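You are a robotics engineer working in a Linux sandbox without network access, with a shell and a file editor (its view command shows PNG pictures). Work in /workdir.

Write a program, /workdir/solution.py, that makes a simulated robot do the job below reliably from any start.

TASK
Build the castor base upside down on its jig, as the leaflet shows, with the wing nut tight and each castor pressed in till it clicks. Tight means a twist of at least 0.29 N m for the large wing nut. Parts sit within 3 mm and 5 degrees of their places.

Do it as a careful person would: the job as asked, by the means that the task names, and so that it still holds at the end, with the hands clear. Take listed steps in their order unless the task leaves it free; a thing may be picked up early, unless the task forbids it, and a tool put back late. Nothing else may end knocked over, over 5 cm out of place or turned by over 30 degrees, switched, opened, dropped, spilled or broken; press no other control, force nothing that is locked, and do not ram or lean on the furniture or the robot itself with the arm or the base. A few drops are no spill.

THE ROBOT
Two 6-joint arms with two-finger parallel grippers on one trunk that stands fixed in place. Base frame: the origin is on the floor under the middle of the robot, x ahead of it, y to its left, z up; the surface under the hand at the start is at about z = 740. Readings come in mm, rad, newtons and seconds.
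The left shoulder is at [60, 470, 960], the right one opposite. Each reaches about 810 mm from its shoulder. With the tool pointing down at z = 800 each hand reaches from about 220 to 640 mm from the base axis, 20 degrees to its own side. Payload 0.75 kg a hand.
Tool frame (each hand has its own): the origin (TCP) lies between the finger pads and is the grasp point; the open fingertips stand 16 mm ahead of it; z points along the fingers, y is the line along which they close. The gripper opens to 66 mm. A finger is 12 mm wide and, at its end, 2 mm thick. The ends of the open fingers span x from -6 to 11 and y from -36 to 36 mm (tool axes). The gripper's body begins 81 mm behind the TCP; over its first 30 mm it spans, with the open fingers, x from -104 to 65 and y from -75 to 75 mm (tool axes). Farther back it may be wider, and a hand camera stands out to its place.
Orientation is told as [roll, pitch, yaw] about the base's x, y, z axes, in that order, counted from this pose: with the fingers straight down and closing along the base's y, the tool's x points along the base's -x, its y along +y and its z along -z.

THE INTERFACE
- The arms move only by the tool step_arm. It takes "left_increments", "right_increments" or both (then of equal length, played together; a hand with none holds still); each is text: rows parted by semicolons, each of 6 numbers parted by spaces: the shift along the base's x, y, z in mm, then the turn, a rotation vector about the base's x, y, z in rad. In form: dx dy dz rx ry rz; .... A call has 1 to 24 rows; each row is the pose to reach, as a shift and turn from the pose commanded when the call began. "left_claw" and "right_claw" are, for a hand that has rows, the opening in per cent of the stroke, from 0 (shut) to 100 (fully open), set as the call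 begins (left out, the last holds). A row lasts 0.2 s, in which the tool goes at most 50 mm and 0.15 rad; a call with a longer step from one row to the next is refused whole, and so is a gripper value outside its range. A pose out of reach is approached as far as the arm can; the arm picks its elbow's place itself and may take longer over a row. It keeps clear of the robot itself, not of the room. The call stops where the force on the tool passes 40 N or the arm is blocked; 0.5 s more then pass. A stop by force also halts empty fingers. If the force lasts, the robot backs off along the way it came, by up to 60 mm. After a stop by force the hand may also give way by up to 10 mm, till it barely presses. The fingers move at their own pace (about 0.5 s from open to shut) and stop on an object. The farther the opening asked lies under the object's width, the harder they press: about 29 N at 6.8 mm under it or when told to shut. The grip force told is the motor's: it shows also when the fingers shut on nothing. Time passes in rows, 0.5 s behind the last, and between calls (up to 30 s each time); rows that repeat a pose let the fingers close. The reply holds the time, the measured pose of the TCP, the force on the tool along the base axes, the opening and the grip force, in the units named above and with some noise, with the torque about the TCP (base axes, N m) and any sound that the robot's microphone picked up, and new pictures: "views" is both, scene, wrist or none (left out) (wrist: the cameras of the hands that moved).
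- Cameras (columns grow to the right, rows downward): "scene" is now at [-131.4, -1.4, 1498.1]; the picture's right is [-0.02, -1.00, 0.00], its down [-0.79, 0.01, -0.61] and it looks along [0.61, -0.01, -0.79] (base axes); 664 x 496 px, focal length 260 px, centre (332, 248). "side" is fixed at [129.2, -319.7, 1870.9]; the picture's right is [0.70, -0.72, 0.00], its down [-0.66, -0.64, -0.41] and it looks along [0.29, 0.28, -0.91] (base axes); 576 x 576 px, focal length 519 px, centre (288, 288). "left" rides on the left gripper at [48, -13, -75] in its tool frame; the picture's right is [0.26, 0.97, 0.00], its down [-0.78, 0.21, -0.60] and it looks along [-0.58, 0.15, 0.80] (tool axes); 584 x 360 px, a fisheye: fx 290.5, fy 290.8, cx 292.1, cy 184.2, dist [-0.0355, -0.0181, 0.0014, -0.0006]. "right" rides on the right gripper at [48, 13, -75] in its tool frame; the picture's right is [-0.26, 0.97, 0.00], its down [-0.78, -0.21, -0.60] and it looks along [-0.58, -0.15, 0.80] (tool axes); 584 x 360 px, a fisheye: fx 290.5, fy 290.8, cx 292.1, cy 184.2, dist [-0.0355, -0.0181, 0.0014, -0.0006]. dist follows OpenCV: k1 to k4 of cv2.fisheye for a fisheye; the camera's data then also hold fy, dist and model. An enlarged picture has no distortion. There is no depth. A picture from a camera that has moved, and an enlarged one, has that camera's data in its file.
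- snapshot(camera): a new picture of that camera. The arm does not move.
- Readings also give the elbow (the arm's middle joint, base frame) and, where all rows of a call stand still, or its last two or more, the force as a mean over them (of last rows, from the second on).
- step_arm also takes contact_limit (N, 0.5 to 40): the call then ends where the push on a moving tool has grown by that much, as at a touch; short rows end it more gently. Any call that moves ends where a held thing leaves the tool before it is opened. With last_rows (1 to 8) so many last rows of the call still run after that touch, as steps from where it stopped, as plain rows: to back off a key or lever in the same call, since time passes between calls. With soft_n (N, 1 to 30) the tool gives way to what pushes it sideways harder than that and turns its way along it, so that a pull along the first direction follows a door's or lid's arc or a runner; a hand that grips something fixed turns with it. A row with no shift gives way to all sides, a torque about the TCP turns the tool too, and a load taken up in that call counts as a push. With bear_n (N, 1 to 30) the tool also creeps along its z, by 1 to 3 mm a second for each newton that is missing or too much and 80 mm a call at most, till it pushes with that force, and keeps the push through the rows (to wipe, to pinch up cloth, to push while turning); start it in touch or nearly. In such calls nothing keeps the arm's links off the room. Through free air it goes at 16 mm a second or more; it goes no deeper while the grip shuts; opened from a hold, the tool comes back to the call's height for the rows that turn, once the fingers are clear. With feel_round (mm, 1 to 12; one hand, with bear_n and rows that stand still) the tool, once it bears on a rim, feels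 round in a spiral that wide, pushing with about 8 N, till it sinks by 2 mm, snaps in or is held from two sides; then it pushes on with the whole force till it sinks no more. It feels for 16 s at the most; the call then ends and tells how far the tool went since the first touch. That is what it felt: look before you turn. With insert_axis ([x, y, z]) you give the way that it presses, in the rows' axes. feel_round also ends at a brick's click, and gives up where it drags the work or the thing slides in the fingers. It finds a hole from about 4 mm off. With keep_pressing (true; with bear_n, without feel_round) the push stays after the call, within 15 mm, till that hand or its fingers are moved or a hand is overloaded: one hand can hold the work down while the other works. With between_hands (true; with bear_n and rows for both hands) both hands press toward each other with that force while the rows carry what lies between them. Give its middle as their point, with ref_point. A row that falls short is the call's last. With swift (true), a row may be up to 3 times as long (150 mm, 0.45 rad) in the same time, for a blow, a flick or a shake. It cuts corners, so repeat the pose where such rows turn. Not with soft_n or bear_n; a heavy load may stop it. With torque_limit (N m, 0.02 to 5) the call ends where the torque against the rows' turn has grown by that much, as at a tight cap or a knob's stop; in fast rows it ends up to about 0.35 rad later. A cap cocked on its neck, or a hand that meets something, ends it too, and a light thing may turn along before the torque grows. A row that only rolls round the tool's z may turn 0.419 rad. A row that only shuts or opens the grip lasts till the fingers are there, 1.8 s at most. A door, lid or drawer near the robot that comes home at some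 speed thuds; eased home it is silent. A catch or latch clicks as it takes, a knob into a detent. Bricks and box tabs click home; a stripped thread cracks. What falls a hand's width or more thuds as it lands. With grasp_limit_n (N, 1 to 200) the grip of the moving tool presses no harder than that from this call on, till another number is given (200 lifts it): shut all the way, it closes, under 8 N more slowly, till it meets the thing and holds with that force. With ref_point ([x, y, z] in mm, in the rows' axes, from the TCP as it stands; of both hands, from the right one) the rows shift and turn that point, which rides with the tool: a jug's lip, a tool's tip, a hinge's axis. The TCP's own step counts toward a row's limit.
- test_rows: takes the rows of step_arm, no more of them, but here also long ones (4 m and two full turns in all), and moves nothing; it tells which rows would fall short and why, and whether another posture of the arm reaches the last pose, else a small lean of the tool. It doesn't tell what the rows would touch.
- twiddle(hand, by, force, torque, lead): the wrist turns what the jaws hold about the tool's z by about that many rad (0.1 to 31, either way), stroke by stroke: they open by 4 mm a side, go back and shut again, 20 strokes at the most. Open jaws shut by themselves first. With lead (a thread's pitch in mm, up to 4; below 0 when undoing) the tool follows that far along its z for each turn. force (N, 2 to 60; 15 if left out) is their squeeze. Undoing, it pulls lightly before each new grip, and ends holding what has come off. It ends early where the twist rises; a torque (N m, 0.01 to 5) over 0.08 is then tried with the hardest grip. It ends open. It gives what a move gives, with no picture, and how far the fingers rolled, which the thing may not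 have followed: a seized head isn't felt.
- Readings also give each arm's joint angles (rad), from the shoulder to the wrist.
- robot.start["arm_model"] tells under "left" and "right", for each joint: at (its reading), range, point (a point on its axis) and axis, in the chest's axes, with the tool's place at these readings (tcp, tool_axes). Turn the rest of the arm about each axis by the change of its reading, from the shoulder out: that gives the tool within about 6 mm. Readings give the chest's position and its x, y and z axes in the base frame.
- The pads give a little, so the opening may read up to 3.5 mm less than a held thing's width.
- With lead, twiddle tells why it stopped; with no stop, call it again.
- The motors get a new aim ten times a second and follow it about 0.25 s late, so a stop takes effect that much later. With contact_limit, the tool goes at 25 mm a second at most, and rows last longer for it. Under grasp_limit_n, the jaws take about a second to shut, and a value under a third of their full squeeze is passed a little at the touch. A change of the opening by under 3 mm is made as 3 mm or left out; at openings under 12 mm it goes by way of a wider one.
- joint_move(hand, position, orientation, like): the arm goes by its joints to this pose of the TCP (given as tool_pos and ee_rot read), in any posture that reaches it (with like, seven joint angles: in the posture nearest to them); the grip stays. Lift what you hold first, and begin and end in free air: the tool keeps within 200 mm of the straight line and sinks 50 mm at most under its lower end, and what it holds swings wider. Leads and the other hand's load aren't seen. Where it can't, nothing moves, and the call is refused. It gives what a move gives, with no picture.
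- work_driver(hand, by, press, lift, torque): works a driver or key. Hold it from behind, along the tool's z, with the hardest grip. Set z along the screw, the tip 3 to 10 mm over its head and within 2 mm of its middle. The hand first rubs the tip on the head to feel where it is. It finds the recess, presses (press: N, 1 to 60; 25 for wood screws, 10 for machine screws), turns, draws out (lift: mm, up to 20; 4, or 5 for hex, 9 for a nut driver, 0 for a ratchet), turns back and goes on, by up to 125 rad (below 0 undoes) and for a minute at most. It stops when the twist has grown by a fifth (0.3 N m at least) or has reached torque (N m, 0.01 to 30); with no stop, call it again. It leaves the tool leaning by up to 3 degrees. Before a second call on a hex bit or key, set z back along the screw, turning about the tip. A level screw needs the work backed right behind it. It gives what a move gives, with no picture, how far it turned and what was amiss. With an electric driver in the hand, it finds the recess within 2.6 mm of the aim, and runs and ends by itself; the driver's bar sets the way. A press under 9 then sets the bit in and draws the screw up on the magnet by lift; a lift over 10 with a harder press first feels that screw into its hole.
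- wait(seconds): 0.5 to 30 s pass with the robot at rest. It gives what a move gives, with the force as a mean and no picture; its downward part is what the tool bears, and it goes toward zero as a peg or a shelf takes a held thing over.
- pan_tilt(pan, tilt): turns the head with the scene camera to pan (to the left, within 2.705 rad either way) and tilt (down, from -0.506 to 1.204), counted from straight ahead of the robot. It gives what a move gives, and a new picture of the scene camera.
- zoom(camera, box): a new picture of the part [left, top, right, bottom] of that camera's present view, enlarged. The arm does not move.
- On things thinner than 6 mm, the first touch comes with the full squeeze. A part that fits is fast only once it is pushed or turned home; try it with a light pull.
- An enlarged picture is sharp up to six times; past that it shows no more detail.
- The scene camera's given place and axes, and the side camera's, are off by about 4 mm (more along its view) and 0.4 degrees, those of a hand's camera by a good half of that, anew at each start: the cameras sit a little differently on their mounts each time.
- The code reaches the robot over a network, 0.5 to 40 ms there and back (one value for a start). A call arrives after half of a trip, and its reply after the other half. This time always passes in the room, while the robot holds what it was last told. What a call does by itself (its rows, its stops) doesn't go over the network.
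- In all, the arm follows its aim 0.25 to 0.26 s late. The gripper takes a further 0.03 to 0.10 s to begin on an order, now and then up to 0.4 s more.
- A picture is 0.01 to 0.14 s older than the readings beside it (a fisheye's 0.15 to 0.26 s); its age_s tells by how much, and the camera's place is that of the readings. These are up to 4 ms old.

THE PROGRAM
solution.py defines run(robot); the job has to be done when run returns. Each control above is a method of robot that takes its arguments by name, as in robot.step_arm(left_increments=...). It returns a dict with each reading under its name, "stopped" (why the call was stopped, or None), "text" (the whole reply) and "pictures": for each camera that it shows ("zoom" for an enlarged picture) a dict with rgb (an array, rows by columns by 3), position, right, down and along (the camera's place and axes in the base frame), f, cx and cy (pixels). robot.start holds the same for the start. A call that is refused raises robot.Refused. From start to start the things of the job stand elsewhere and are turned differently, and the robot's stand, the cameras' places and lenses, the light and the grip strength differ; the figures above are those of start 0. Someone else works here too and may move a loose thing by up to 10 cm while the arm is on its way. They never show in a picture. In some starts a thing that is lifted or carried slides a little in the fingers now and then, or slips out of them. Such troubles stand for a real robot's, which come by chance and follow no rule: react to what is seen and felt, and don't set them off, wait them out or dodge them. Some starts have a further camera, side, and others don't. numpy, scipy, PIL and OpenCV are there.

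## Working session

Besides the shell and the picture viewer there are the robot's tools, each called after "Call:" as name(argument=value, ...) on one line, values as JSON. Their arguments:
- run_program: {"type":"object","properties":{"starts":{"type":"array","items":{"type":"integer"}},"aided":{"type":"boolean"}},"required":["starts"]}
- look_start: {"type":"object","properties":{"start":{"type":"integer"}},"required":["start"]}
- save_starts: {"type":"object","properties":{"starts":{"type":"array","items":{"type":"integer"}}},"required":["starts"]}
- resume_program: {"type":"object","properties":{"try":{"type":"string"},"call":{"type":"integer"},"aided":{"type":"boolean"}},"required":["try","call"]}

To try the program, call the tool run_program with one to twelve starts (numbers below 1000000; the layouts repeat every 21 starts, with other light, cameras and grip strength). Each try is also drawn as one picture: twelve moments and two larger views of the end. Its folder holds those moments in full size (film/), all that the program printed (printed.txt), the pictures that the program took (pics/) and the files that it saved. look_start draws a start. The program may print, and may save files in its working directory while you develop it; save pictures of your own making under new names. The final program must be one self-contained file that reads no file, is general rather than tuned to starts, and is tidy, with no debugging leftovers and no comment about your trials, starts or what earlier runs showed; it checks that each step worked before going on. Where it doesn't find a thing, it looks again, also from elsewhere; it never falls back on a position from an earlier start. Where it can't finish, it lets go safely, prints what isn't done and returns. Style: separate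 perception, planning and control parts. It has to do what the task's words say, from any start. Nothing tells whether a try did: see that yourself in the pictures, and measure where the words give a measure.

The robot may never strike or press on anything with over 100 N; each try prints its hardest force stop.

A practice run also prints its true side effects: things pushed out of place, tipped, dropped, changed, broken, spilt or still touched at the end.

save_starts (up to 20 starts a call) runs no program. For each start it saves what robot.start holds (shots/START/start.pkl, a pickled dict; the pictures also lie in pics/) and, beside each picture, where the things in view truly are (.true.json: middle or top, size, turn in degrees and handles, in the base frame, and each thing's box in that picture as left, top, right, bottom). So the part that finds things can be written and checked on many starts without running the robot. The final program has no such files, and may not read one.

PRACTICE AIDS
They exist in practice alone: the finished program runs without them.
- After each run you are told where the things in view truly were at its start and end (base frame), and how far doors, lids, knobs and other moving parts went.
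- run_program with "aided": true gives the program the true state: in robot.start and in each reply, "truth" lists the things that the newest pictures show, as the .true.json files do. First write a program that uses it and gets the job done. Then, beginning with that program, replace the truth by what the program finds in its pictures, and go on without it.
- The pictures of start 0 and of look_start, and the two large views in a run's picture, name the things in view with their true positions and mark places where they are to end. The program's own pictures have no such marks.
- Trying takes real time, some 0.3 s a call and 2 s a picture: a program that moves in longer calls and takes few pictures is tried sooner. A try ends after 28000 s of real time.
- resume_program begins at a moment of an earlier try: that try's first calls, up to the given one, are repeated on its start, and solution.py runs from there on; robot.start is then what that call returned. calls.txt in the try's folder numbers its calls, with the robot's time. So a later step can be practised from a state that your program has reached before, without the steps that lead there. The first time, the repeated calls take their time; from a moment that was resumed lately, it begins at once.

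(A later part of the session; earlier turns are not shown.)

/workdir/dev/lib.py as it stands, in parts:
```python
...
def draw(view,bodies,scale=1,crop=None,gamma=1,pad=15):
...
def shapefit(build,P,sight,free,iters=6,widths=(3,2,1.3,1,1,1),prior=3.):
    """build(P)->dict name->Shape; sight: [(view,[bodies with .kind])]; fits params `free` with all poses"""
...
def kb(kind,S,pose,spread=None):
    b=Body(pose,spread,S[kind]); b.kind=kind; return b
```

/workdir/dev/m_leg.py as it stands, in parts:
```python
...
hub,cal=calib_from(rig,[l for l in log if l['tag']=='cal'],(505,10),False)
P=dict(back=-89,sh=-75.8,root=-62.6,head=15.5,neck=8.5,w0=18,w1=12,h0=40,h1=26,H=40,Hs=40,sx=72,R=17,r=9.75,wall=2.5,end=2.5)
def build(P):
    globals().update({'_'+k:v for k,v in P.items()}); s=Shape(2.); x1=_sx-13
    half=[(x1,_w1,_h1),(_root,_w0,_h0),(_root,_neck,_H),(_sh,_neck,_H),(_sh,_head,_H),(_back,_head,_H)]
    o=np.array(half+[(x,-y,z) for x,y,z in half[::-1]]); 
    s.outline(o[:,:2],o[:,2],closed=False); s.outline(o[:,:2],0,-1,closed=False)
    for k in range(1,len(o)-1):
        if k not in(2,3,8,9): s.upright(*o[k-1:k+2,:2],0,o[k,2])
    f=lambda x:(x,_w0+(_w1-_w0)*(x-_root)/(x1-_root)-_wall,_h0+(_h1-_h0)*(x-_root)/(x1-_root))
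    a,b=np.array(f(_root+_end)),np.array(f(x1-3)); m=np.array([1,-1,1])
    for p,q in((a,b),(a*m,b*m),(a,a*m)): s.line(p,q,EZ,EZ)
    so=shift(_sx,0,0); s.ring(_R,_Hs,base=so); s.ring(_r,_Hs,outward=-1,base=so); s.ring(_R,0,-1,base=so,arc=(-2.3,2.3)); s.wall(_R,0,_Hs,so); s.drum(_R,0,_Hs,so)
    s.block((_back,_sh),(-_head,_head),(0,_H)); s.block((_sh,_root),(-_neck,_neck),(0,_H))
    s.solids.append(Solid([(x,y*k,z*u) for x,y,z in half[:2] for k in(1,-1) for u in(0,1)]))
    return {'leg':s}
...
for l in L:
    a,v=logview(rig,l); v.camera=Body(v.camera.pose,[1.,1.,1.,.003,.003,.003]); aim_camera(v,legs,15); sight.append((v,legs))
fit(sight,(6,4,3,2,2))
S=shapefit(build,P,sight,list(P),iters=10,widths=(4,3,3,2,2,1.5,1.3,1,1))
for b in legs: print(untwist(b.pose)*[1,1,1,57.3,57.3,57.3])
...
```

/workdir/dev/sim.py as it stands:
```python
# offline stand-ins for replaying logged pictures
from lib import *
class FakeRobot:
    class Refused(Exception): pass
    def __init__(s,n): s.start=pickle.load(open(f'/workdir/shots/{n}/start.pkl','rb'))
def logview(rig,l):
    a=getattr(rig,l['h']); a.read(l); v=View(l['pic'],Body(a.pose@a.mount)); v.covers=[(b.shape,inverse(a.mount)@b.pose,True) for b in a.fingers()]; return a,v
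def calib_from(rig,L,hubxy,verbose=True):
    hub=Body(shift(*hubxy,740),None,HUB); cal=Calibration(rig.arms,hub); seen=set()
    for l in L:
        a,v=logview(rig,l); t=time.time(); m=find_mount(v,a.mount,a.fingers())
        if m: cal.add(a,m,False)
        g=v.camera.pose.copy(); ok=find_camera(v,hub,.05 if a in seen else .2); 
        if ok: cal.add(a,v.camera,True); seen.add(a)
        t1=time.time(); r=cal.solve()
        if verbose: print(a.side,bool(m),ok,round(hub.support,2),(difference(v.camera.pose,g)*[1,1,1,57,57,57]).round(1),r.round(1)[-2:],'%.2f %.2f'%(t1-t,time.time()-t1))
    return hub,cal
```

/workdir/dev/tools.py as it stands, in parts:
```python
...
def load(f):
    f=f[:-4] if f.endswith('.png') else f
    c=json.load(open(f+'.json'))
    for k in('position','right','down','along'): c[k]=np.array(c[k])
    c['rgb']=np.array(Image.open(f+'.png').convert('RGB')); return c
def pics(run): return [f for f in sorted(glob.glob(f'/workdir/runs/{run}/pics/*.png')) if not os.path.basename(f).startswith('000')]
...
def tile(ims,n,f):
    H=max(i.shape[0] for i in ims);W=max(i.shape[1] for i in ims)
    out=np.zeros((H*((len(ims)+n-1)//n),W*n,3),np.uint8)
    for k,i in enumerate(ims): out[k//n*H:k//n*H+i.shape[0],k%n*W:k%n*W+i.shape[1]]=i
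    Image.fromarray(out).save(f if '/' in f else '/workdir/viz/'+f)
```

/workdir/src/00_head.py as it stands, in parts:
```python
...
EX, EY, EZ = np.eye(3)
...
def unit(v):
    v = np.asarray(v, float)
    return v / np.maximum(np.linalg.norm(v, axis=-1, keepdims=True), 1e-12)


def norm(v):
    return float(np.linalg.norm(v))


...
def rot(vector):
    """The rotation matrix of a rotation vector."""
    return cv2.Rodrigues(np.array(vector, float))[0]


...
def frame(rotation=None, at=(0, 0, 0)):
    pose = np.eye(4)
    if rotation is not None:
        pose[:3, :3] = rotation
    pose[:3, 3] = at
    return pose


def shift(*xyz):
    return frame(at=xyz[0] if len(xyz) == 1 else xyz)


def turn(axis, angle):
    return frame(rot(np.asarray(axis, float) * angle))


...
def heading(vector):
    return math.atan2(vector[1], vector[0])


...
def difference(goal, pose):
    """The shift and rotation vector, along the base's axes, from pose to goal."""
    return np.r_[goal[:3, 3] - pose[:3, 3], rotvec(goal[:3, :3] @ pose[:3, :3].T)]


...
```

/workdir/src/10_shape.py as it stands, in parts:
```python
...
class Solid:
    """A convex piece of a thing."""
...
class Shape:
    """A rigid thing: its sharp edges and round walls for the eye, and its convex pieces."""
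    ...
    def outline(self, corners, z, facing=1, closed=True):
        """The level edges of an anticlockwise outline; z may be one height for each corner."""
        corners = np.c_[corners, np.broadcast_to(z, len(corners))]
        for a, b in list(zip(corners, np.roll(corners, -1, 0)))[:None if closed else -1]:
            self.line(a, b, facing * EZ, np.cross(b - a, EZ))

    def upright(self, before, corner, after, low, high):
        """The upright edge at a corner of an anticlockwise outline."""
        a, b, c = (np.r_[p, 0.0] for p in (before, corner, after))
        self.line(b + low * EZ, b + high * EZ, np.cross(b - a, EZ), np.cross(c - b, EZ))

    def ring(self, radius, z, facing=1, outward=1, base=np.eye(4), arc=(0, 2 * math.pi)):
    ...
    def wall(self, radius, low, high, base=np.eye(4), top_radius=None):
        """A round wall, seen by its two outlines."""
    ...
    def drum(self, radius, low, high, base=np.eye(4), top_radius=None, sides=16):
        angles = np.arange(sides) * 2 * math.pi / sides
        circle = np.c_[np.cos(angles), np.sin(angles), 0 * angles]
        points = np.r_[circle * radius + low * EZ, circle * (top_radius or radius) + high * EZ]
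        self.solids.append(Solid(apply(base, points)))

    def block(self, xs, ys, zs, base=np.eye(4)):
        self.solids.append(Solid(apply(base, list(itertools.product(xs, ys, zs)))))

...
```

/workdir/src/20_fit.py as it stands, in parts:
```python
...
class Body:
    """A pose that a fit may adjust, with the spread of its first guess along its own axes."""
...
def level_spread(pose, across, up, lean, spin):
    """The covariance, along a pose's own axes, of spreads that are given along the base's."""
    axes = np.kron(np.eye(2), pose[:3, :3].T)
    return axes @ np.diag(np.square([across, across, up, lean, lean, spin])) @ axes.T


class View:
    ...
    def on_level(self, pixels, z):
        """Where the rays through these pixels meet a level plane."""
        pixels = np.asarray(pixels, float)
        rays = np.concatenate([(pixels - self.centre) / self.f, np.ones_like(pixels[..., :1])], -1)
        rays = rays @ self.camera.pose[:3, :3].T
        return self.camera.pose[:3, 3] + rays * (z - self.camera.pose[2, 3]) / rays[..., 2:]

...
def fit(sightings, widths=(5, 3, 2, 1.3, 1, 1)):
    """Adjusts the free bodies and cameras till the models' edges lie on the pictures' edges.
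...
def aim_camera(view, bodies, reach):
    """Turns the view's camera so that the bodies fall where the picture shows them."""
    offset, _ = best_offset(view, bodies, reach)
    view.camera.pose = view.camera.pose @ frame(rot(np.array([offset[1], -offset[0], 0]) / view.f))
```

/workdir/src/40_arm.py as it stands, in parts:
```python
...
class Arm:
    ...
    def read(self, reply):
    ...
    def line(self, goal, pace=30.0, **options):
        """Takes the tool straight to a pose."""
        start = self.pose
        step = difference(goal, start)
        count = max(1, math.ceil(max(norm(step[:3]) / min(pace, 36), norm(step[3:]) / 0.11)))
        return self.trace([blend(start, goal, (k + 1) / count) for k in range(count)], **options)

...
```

View /workdir/viz/a.png

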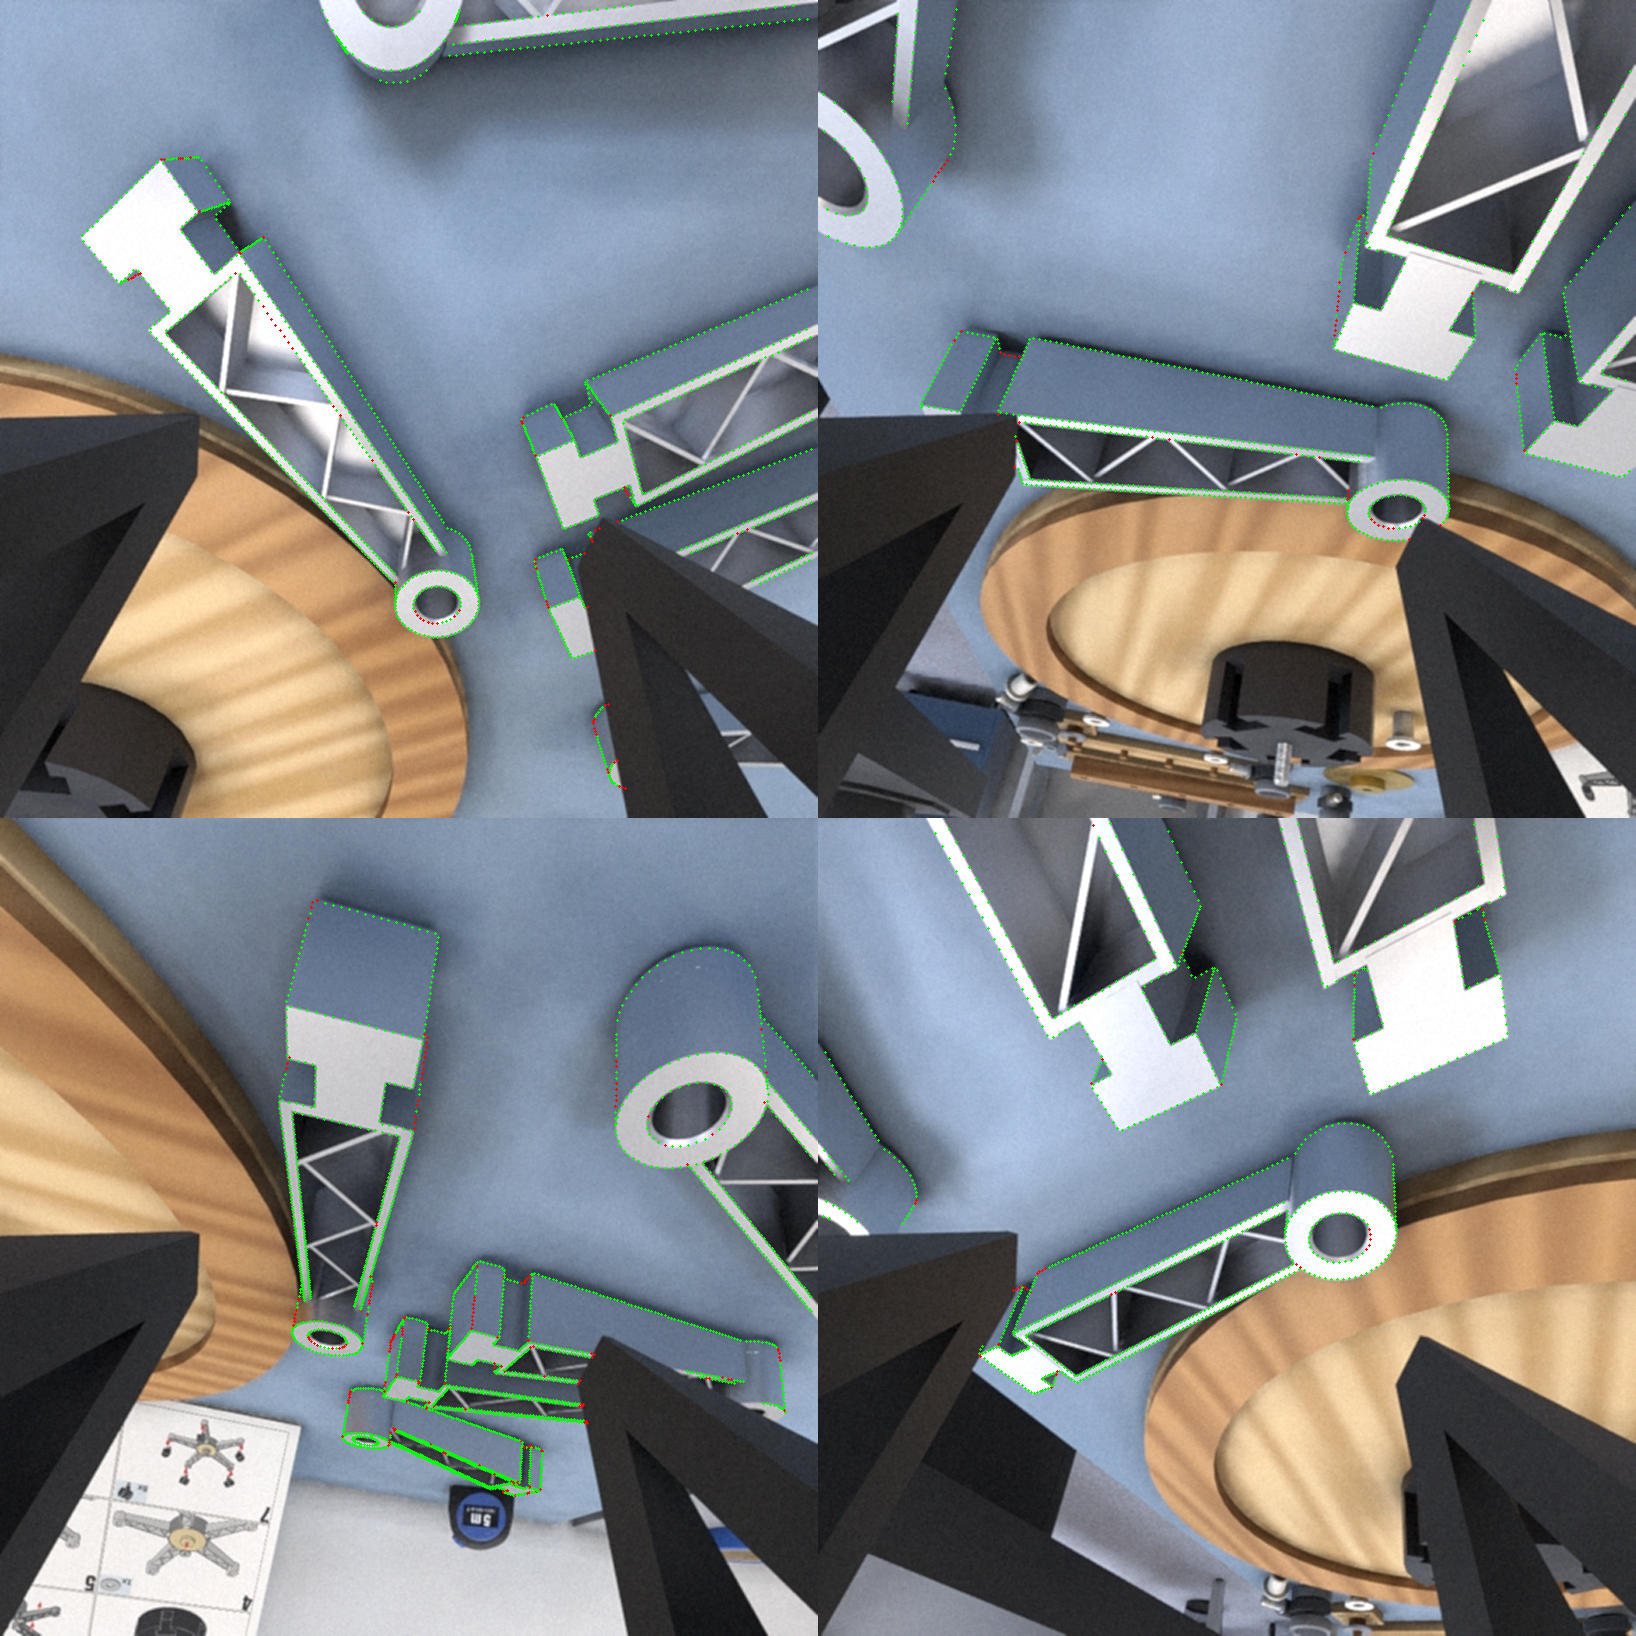

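```bash
cd /workdir/dev; cat > v1.py <<'E'
from lib import *
log=pickle.load(open('/workdir/runs/008_start0/log.pkl','rb')); L=[l['pic']['rgb'] for l in log if l['tag']=='leg']
def z(im,x,y,w,k): return cv2.resize((255*(im[y:y+w,x:x+w]/255.)**.8).astype(np.uint8),None,fx=k,fy=k,interpolation=cv2.INTER_CUBIC)
tile([z(L[0],50,100,150,4),z(L[1],55,215,100,6),z(L[2],195,45,150,4)],3,'a.png')
for i in range(3): print(json.load(open(f'/workdir/shots/{i}/pics/000_scene.true.json'))[0] if os.path.exists(f'/workdir/shots/{i}/pics/000_scene.true.json') else os.listdir(f'/workdir/shots/{i}'))
E
python3 v1.py
```

```text
Traceback (most recent call last):
  File "/workdir/dev/v1.py", line 5, in <module>
    for i in range(3): print(json.load(open(f'/workdir/shots/{i}/pics/000_scene.true.json'))[0] if os.path.exists(f'/workdir/shots/{i}/pics/000_scene.true.json') else os.listdir(f'/workdir/shots/{i}'))
                             ~~~~~~~~~~~~~~~~~~~~~~~~~~~~~~~~~~~~~~~~~~~~~~~~~~~~~~~~~~~~~~~^^^
KeyError: 0
```

View /workdir/viz/a.png

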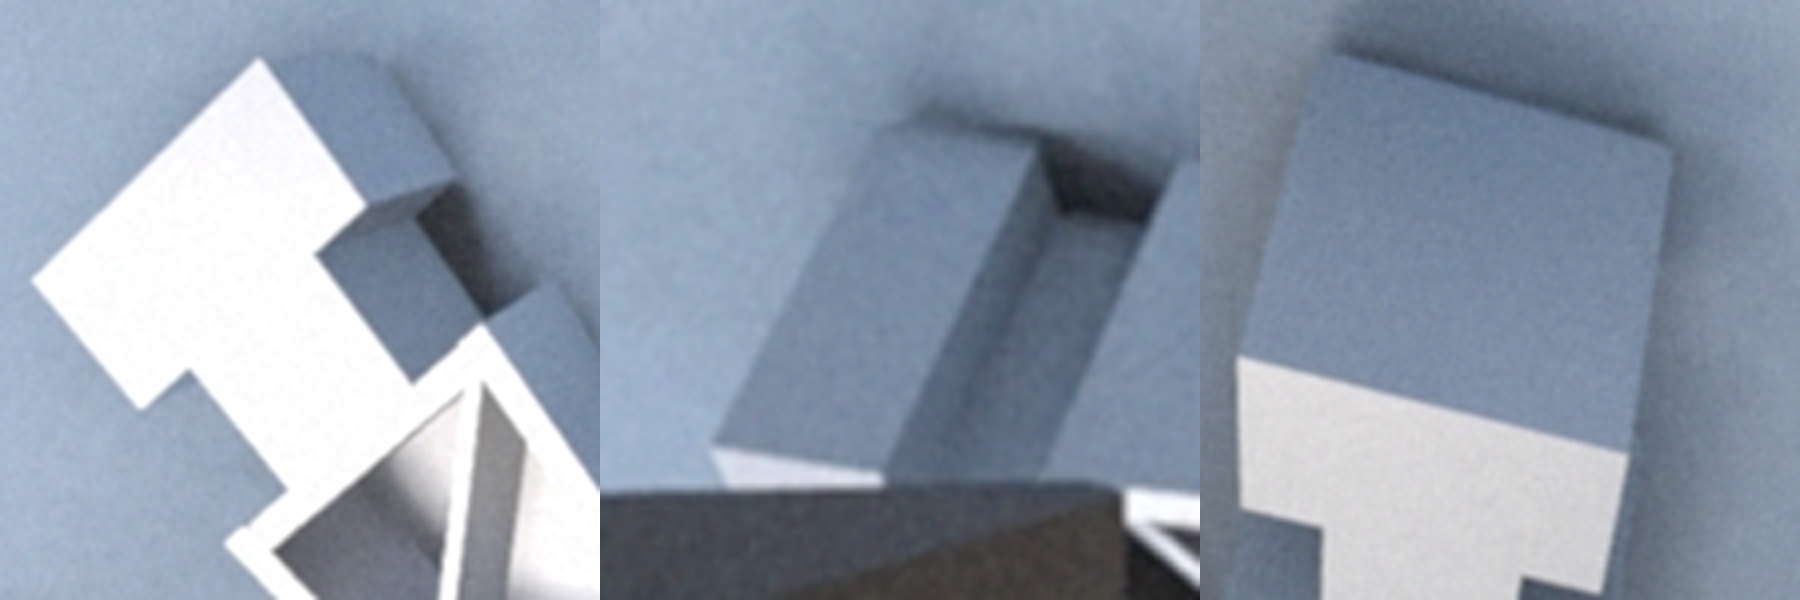

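```bash
cd /workdir/dev; python3 - <<'E'
import json
print(json.load(open('/workdir/shots/0/pics/000_side.true.json')).keys() if True else 0)
d=json.load(open('/workdir/shots/0/pics/000_side.true.json'))
for k,v in d.items():
    if isinstance(v,list):
        seen=set()
        for t in v:
            if t['name'] not in seen: print(t); seen.add(t['name'])
s=open('m_leg.py').read()
s=s.replace("wall=2.5,end=2.5)","wall=3,end=3,zh=3.5,zb0=3.5,zb1=3.5,zs=3.5)").replace("s.outline(o[:,:2],0,-1,closed=False)","zz=np.array([_zb1,_zb0,_zh,_zh,_zh,_zh]);zz=np.r_[zz,zz[::-1]]; s.outline(o[:,:2],zz,-1,closed=False)").replace("s.upright(*o[k-1:k+2,:2],0,o[k,2])","s.upright(*o[k-1:k+2,:2],zz[k],o[k,2])").replace("s.ring(_R,0,-1","s.ring(_R,_zs,-1").replace("s.wall(_R,0,","s.wall(_R,_zs,").replace("shapefit(build,P,sight,list(P)","shapefit(build,P,sight,[k for k in P if k not in('back','sx')]").replace("w1=12,","w1=13,").replace("h1=26","h1=27.5").replace("Hs=40","Hs=38.4").replace("[1.,1.,1.,.003,.003,.003]","[1.5,1.5,1.5,.004,.004,.004]")
s+="\nfor v,g in sight: print(difference(v.camera.pose,v.camera.guess)*[1,1,1,57,57,57])\n"
open('m_leg.py','w').write(s)
E
python3 m_leg.py
```

```text
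dict_keys(['time_s', 'things'])
{'name': 'stool leg', 'centre': [405.0, 237.0, 760.0], 'size': [178.0, 36.0, 40.0], 'yaw': 5.0, 'tilt': 0, 'foot_top_z': [740.0, 780.0], 'box': [169, 225, 228, 288]}
{'name': 'castor bush', 'centre': [279.0, -311.0, 752.0], 'size': [25.0, 25.0, 25.0], 'yaw': 180.0, 'tilt': 0, 'foot_top_z': [740.0, 765.0], 'box': [329, 455, 341, 468]}
{'name': 'clamp disc', 'centre': [670.0, -269.0, 748.0], 'size': [104.0, 104.0, 16.0], 'yaw': -97.0, 'tilt': 0, 'foot_top_z': [740.0, 756.0], 'box': [411, 301, 457, 344]}
{'name': 'clamp washer', 'centre': [330.0, -250.0, 763.0], 'size': [30.0, 30.0, 2.0], 'yaw': -90.0, 'tilt': 0, 'foot_top_z': [762.0, 765.0], 'box': [323, 414, 337, 429]}
{'name': 'stool castor', 'centre': [293.0, -167.0, 761.0], 'size': [46.0, 17.0, 56.0], 'yaw': 28.0, 'tilt': 90, 'foot_top_z': [753.0, 770.0], 'box': [278, 401, 300, 421]}
rms 0.413 trust 0.76
{'sh': (-75.83, 0.04), 'root': (-63.03, 0.04), 'head': (15.47, 0.03), 'neck': (8.6, 0.04), 'w0': (18.03, 0.02), 'w1': (13.08, 0.03), 'h0': (40.36, 0.62), 'h1': (27.98, 0.62), 'H': (40.41, 0.62), 'Hs': (38.81, 0.62), 'R': (16.93, 0.03), 'r': (9.45, 0.04), 'wall': (3.22, 0.02), 'end': (3.17, 0.05), 'zh': (3.99, 0.62), 'zb0': (5.11, 0.63), 'zb1': (5.02, 0.63), 'zs': (4.16, 0.62)}
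[400.164 240.025 739.994  -0.001  -0.001   5.722]
[ 332.199  381.939  740.005    0.       0.001 -110.519]
[446.34  393.215 740.021  -0.      0.     88.852]
[507.851 376.138 739.974  -0.      0.     90.303]
[ 640.08   364.091  740.006    0.       0.001 -108.55 ]
[ 0.767 -0.071 -0.426  0.072  0.026 -0.051]
[ 0.184 -0.494  0.504 -0.006  0.011 -0.009]
[ 1.159  0.774  0.619  0.086 -0.041 -0.035]
[-0.651 -0.196 -0.734 -0.035  0.117  0.042]
```

```bash
cd /workdir/dev; cat > m_castor.py <<'E'
from sim import *
log=pickle.load(open('/workdir/runs/008_start0/log.pkl','rb')); rig=Rig(FakeRobot(0))
hub,cal=calib_from(rig,[l for l in log if l['tag']=='cal'],(505,10),False)
V=[logview(rig,l)[1] for l in log if l['tag']=='castor']+[logview(rig,l)[1] for l in log if l['tag']=='washer'][1:2]
k=584/450
w=V[0].on_level(np.array([362,306])*k,782); tip=V[0].on_level(np.array([170,205])*k,761); col=V[0].on_level(np.array([235,252])*k,761)
z=unit(col-tip); w[2]=761; x=unit((w-col)-((w-col)@z)*z); print(norm(col-tip),(w-col)@x,(w-col)@z,col,w)
pose=frame(np.c_[x,np.cross(z,x),z],col)
P=dict(L=22,rs=5.5,rt=4,ch=2,rc=8,hc=1.5,rb=8.5,wx=(w-col)@x,wz=(w-col)@z,R=23,Rf=21,Rc=18,yo=21,yc=19,yi=9.5,g0=-18,g1=-16.5)
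def build(P):
    globals().update({'_'+k:v for k,v in P.items()}); s=Shape(1.5)
    s.wall(_rs,-_L+_ch,0); s.ring(_rt,-_L,-1); s.drum(_rs,-_L+1,0); s.ring(_rc,0,-1); s.ring(_rc,_hc,1); s.drum(_rc,0,_hc); s.wall(_rb,_hc+.5,14); s.drum(_rb,_hc,25)
    s.ring(_rs,_g0);s.ring(_rs,_g1)
    for sg in(1,-1):
        b=shift(_wx,0,_wz)@turn(EX,-sg*math.pi/2)
        s.ring(_Rc,_yo,base=b); s.ring(_Rf,_yo,base=b); s.ring(_R,_yc,base=b); s.ring(_R,_yi,-1,base=b); s.wall(_R,_yi,_yc,b); s.drum(_R,_yi,_yc,b,sides=24); s.drum(_R,_yc,_yo,b,_Rf,sides=24)
    s.drum(21,-8.5,8.5,shift(_wx,0,_wz)@turn(EX,math.pi/2))
    return {'c':s}
S=build(P); c=kb('c',S,pose,level_spread(pose,3,.1,.001,.05)); 
for v in V: v.camera=Body(v.camera.pose,[1.,1.,1.,.003,.003,.003])
fit([(V[0],[c])],(10,8,6,4,3)); aim_camera(V[1],[c],40); sight=[(V[0],[c]),(V[1],[c])]
S=shapefit(build,P,sight,list(P),iters=12,widths=(6,5,4,3,3,2,2,1.5,1.3,1,1))
print(c.pose)
tile([draw(v,g,2.5,True,.6) for v,g in sight],2,'a.png')
E
python3 m_castor.py
```

```text
21.33164861317014 15.583621132271958 27.503697377614532 [ 454.819 -525.503  761.   ] [ 465.435 -495.727  761.   ]
rms 0.857 trust 0.46
{'L': (22.34, 0.19), 'rs': (5.03, 0.04), 'rt': (0.19, 0.48), 'ch': (2.0, 3.0), 'rc': (8.1, 0.08), 'hc': (0.0, 0.07), 'rb': (8.39, 0.07), 'wx': (15.09, 0.14), 'wz': (25.72, 0.14), 'R': (21.55, 0.1), 'Rf': (18.61, 0.09), 'Rc': (18.59, 0.09), 'yo': (20.33, 0.11), 'yc': (19.29, 0.11), 'yi': (9.47, 0.08), 'g0': (-18.21, 0.12), 'g1': (-16.41, 0.11)}
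[[  -0.669   -0.001    0.743  455.431]
 [   0.743   -0.       0.669 -525.552]
 [  -0.       1.       0.     761.007]
 [   0.       0.       0.       1.   ]]
```

View /workdir/viz/a.png

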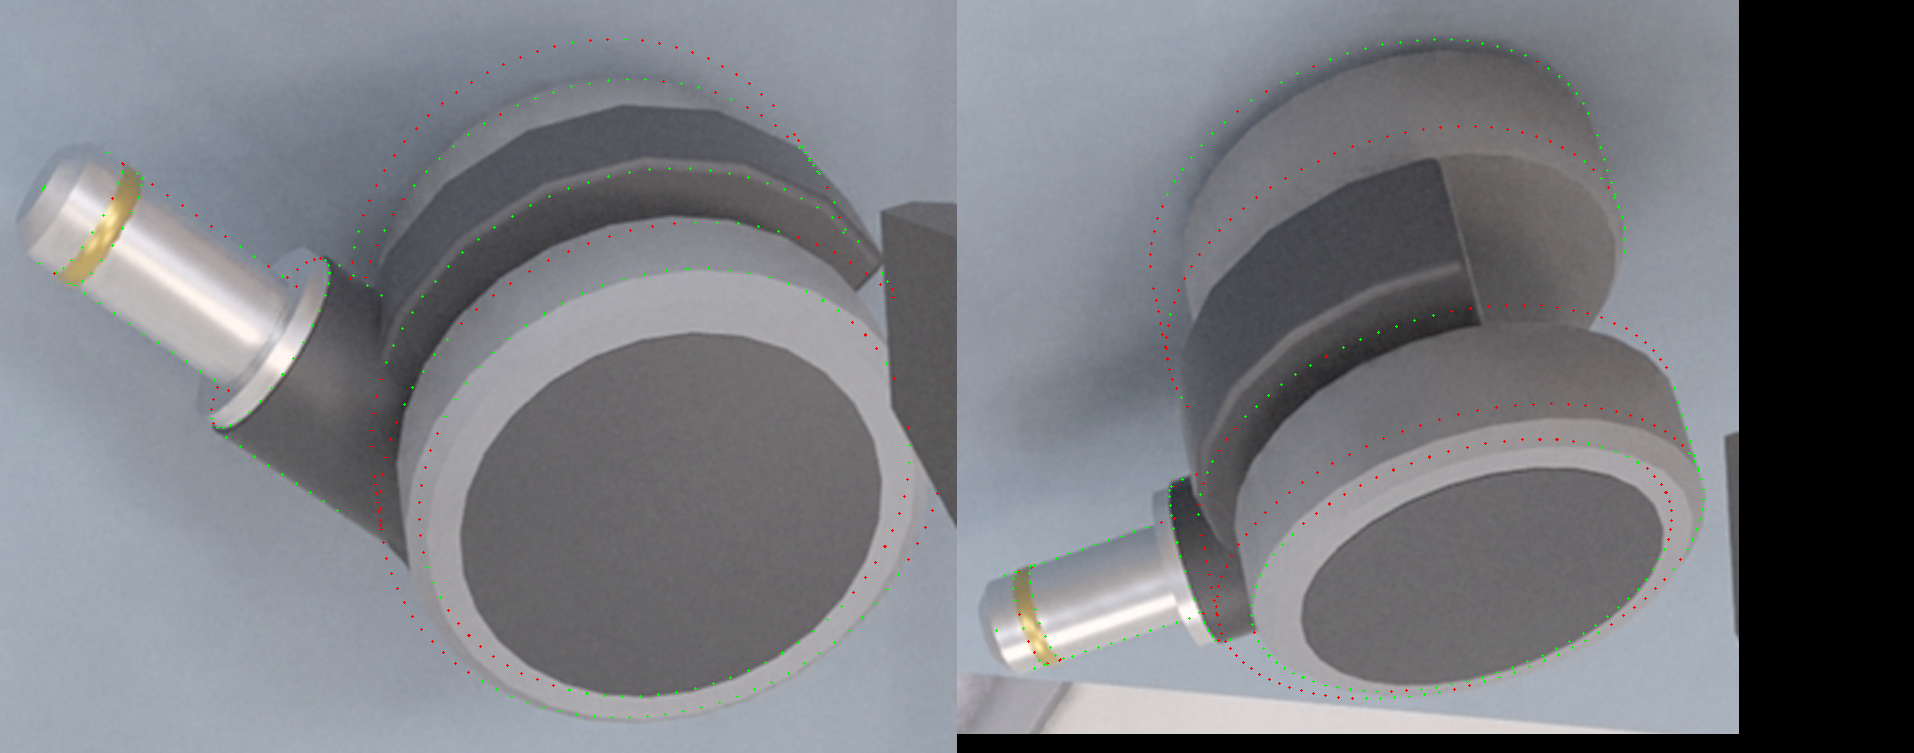

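```bash
cd /workdir/dev; sed -i "s/^P=dict(L.*/P=dict(L=22,rs=5.2,rt=3.8,ch=2,rc=8,hc=1.6,rb=8.4,wx=15.5,wz=27.5,R=20,Rf=18.3,Rc=15.7,yo=21,yc=19.3,yi=9,g0=-17.3,g1=-15.6,Rh=22.6,yh=5.5)/; s/s.drum(21,-8.5,8.5,/s.drum(19,-8.5,8.5,/; s/s.ring(_Rc,_yo,base=b);/s.ring(_Rc,_yo,base=b); s.ring(_Rh,_yh,base=b,arc=(-.25,1.6) if sg>0 else (-1.6,.25));/; s/s.ring(_rt,-_L,-1);/s.ring(_rt,-_L,-1); s.ring(_rs,-_L+_ch,-1);/" m_castor.py; python3 m_castor.py
```

```text
21.33164861317014 15.583621132271958 27.503697377614532 [ 454.819 -525.503  761.   ] [ 465.435 -495.727  761.   ]
rms 0.45 trust 0.67
{'L': (22.95, 0.14), 'rs': (5.02, 0.04), 'rt': (3.39, 0.17), 'ch': (1.56, 0.1), 'rc': (7.98, 0.08), 'hc': (-0.0, 0.07), 'rb': (8.4, 0.07), 'wx': (14.11, 0.14), 'wz': (27.31, 0.14), 'R': (20.02, 0.1), 'Rf': (18.52, 0.09), 'Rc': (16.07, 0.08), 'yo': (21.21, 0.11), 'yc': (19.56, 0.1), 'yi': (10.01, 0.07), 'g0': (-18.3, 0.12), 'g1': (-16.48, 0.11), 'Rh': (22.72, 0.11), 'yh': (5.44, 0.05)}
[[  -0.672   -0.       0.741  455.456]
 [   0.741   -0.       0.672 -525.751]
 [   0.       1.       0.001  761.002]
 [   0.       0.       0.       1.   ]]
```

View /workdir/viz/a.png

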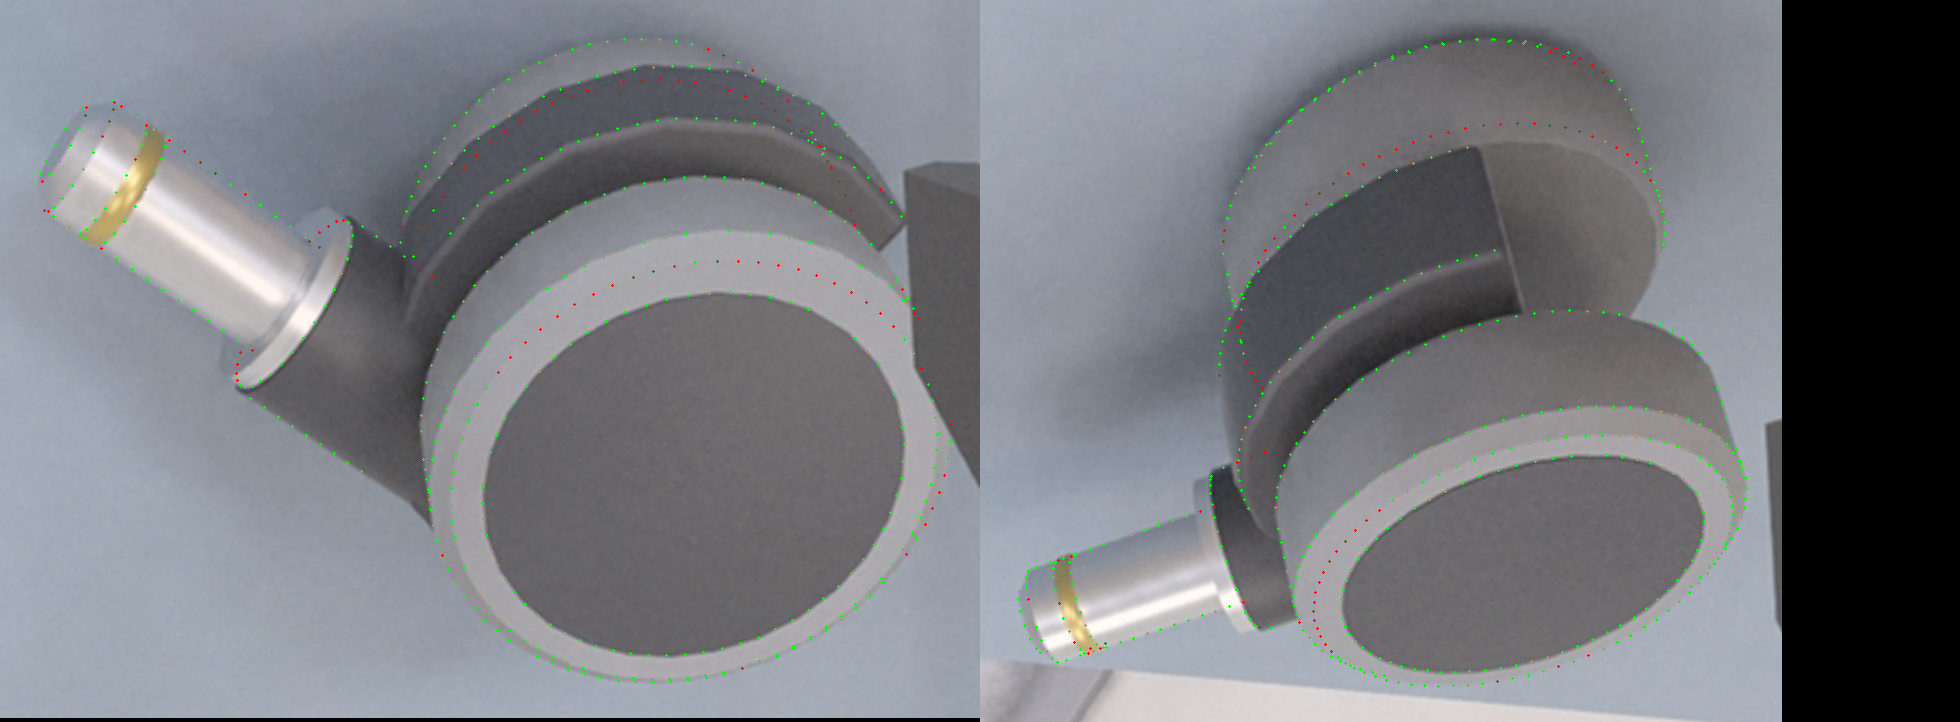

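```bash
cd /workdir/dev; cat > m_small.py <<'E'
from sim import *
log=pickle.load(open('/workdir/runs/008_start0/log.pkl','rb')); rig=Rig(FakeRobot(0))
hub,cal=calib_from(rig,[l for l in log if l['tag']=='cal'],(505,10),False)
def views(tag): 
    V=[logview(rig,l)[1] for l in log if l['tag']==tag]
    for v in V: v.camera=Body(v.camera.pose,[1.,1.,1.,.003,.003,.003])
    return V
old=pickle.load(open('/workdir/runs/004_start0/log.pkl','rb')); Z=[f for f in pics('004_start0') if 'zoom' in f]
def oldview(k):
    a,v=logview(rig,{**old[k],'h':'right','pic':load(Z[3*k+1])}); v.camera=Body(v.camera.pose,[1.,1.,1.,.003,.003,.003]); return v
k=584/450; N=views('nut'); W=views('washer')[:2]; ims=[]
def place(v,px,z): p=v.on_level(np.array(px)*k,z); return p[:2]
# nut
c=place(N[0],[271,188],754); a=heading(place(N[0],[298,285],762)-place(N[0],[241,100],762)); print(c,a,norm(place(N[0],[298,295],762)-place(N[0],[241,85],762)))
def ext(s,o,t):
    for sg in(1,-1):
        p=np.array([(x*sg,y,z) for x,z in o for y in(t,-t)]); s.solids.append(Solid(p))
        for (x0,z0),(x1,z1) in zip(o,o[1:]):
            n=unit([(z1-z0)*sg,0,-(x1-x0)])
            for y in(t,-t): s.line((x0*sg,y,z0),(x1*sg,y,z1),n,(0,y,0))
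PN=dict(R0=11,R1=9.8,h=14,r=4.5,t=2,x0=9.5,z0=3,x1=20,z1=10,x2=22.5,z2=17,x3=21,z3=23,x4=15,z4=23,x5=6.5,z5=14)
def bn(P):
    globals().update({'_'+k:v for k,v in P.items()}); s=Shape(1.2)
    s.ring(_R1,_h); s.ring(_r,_h,outward=-1); s.wall(_R0,0,_h,top_radius=_R1); s.ring(_R0,0,-1); s.drum(_R0,0,_h,top_radius=_R1)
    ext(s,[(P['x%d'%i],P['z%d'%i]) for i in range(6)],_t); return {'n':s}
S=bn(PN); n=kb('n',S,frame(rot(EZ*a),[*c,740]),[3,3,.1,1e-3,1e-3,.1]); sight=[(v,[n]) for v in N+[oldview(4)]]
fit(sight[:1],(6,4,3))
for v,g in sight[1:]: aim_camera(v,g,30)
shapefit(bn,PN,sight,list(PN),iters=12,widths=(8,6,5,4,3,3,2,2,1.5,1.3,1,1),prior=1.5); ims+=[draw(v,g,2,True) for v,g in sight]
# washer
PW=dict(R=15,r=5.4,z1=24.8,z0=22.3,pr=4.5,pz=31,sr=9,b=20,bz=12)
def bw(P):
    globals().update({'_'+k:v for k,v in P.items()}); s=Shape(1.5)
    s.ring(_R,_z1); s.ring(_R,_z0,-1); s.ring(_r,_z1,outward=-1); s.drum(_R,_z0,_z1,sides=24); s.ring(_pr,_pz); s.wall(_pr,_z1,_pz); s.drum(_pr,_z1,_pz); s.wall(_sr,_bz,_z0); s.ring(_sr,_bz,-1); s.drum(_sr,_bz,_z0)
    o=np.array([(1,1),(-1,1),(-1,-1),(1,-1)])*_b; s.outline(o,_bz); s.outline(o,0,-1); s.block((-_b,_b),(-_b,_b),(0,_bz)); return {'w':s}
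S=bw(PW); w=kb('w',S,shift(*place(W[0],[278,228],764.8),740),[3,3,.1,1e-3,1e-3,.02]); sight=[(v,[w]) for v in W+[oldview(5)]]
fit(sight[:1],(6,4,3))
for v,g in sight[1:]: aim_camera(v,g,30)
shapefit(bw,PW,sight,[k for k in PW if k not in('z1',)],iters=12,widths=(8,6,5,4,3,3,2,2,1.5,1.3,1,1),prior=1.5); ims+=[draw(v,g,1.5,True) for v,g in sight[:2]]; print(w.pose[:3,3])
# bush
PB=dict(R=12.5,t=2.5,H=25,rb=8.3,r=5.3,rc=6.5,zc=1.2,zb=1.5)
def bb(P):
    globals().update({'_'+k:v for k,v in P.items()}); s=Shape(1.2)
    s.ring(_R,_H); s.ring(_R,_H-_t,-1); s.drum(_R,_H-_t,_H,sides=24); s.ring(_rc,_H,outward=-1); s.ring(_r,_H-_zc,outward=-1); s.wall(_rb,_zb,_H-_t); s.ring(_rb,_zb,-1); s.drum(_rb,0,_H-_t); return {'b':s}
S=bb(PB); sight=[]
for v,xy in((views('washer')[1],(358,-165)),(oldview(2),(358,-165)),(oldview(4),(279,-311)),(oldview(6),(484,-227)),(views('nut')[1],(279,-311))):
    b=kb('b',S,shift(xy[0]-3.6,xy[1]+3.3,740),[3,3,.1,1e-3,1e-3,1e-3]); aim_camera(v,[b],.06*v.f); sight.append((v,[b]))
shapefit(bb,PB,sight,[k for k in PB if k not in('R','H')],iters=10,widths=(5,4,3,3,2,2,1.5,1.3,1,1),prior=1); ims+=[draw(v,g,4,True) for v,g in sight[:3]]
# disc
PD=dict(R=52,t=4,H=16,rb=18,r=5.4)
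def bd(P):
    globals().update({'_'+k:v for k,v in P.items()}); s=Shape(2)
    s.ring(_R,_t); s.ring(_R,0,-1); s.drum(_R,0,_t,sides=36); s.ring(_rb,_H); s.ring(_rb,_t,-1); s.wall(_rb,_t,_H); s.drum(_rb,_t,_H,sides=24); s.ring(_r,_H,outward=-1); return {'d':s}
S=bd(PD); d=kb('d',S,shift(666.4,-265.7,740),[2,2,.1,1e-3,1e-3,1e-3]); v=oldview(7); aim_camera(v,[d],20)
shapefit(bd,PD,[(v,[d])],['t','rb','r','H'],iters=8,widths=(5,4,3,2,1.5,1.3,1,1),prior=2); ims.append(draw(v,[d],1.5,True))
tile([cv2.resize(i,None,fx=400/max(i.shape),fy=400/max(i.shape),interpolation=cv2.INTER_AREA) for i in ims],5,'a.png')
E
python3 m_small.py
```

```text
[ 291.141 -375.142] 0.49519554637049584 49.36348824004483
rms 0.509 trust 0.71
{'R0': (11.42, 0.06), 'R1': (11.59, 0.05), 'h': (14.15, 0.12), 'r': (5.3, 0.03), 't': (2.33, 0.02), 'x0': (9.64, 1.4), 'z0': (2.77, 0.6), 'x1': (19.24, 1.42), 'z1': (6.22, 0.84), 'x2': (24.81, 0.14), 'z2': (16.02, 0.27), 'x3': (23.96, 0.14), 'z3': (24.67, 0.2), 'x4': (16.38, 0.14), 'z4': (24.85, 0.18), 'x5': (7.96, 0.85), 'z5': (12.58, 1.24)}
rms 0.355 trust 0.74
{'R': (15.01, 0.05), 'r': (5.29, 0.04), 'z0': (24.79, 0.08), 'pr': (4.6, 0.03), 'pz': (30.31, 0.08), 'sr': (11.53, 0.06), 'b': (21.85, 0.06), 'bz': (11.74, 0.05)}
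[ 328.795 -248.188  740.008]
rms 0.594 trust 0.76
{'t': (2.68, 0.09), 'rb': (8.02, 0.05), 'r': (5.3, 1.0), 'rc': (5.32, 0.03), 'zc': (1.2, 1.0), 'zb': (1.84, 0.16)}
rms 0.265 trust 0.79
{'t': (0.11, 0.21), 'rb': (19.99, 0.05), 'r': (5.42, 0.11), 'H': (12.32, 0.21)}
```

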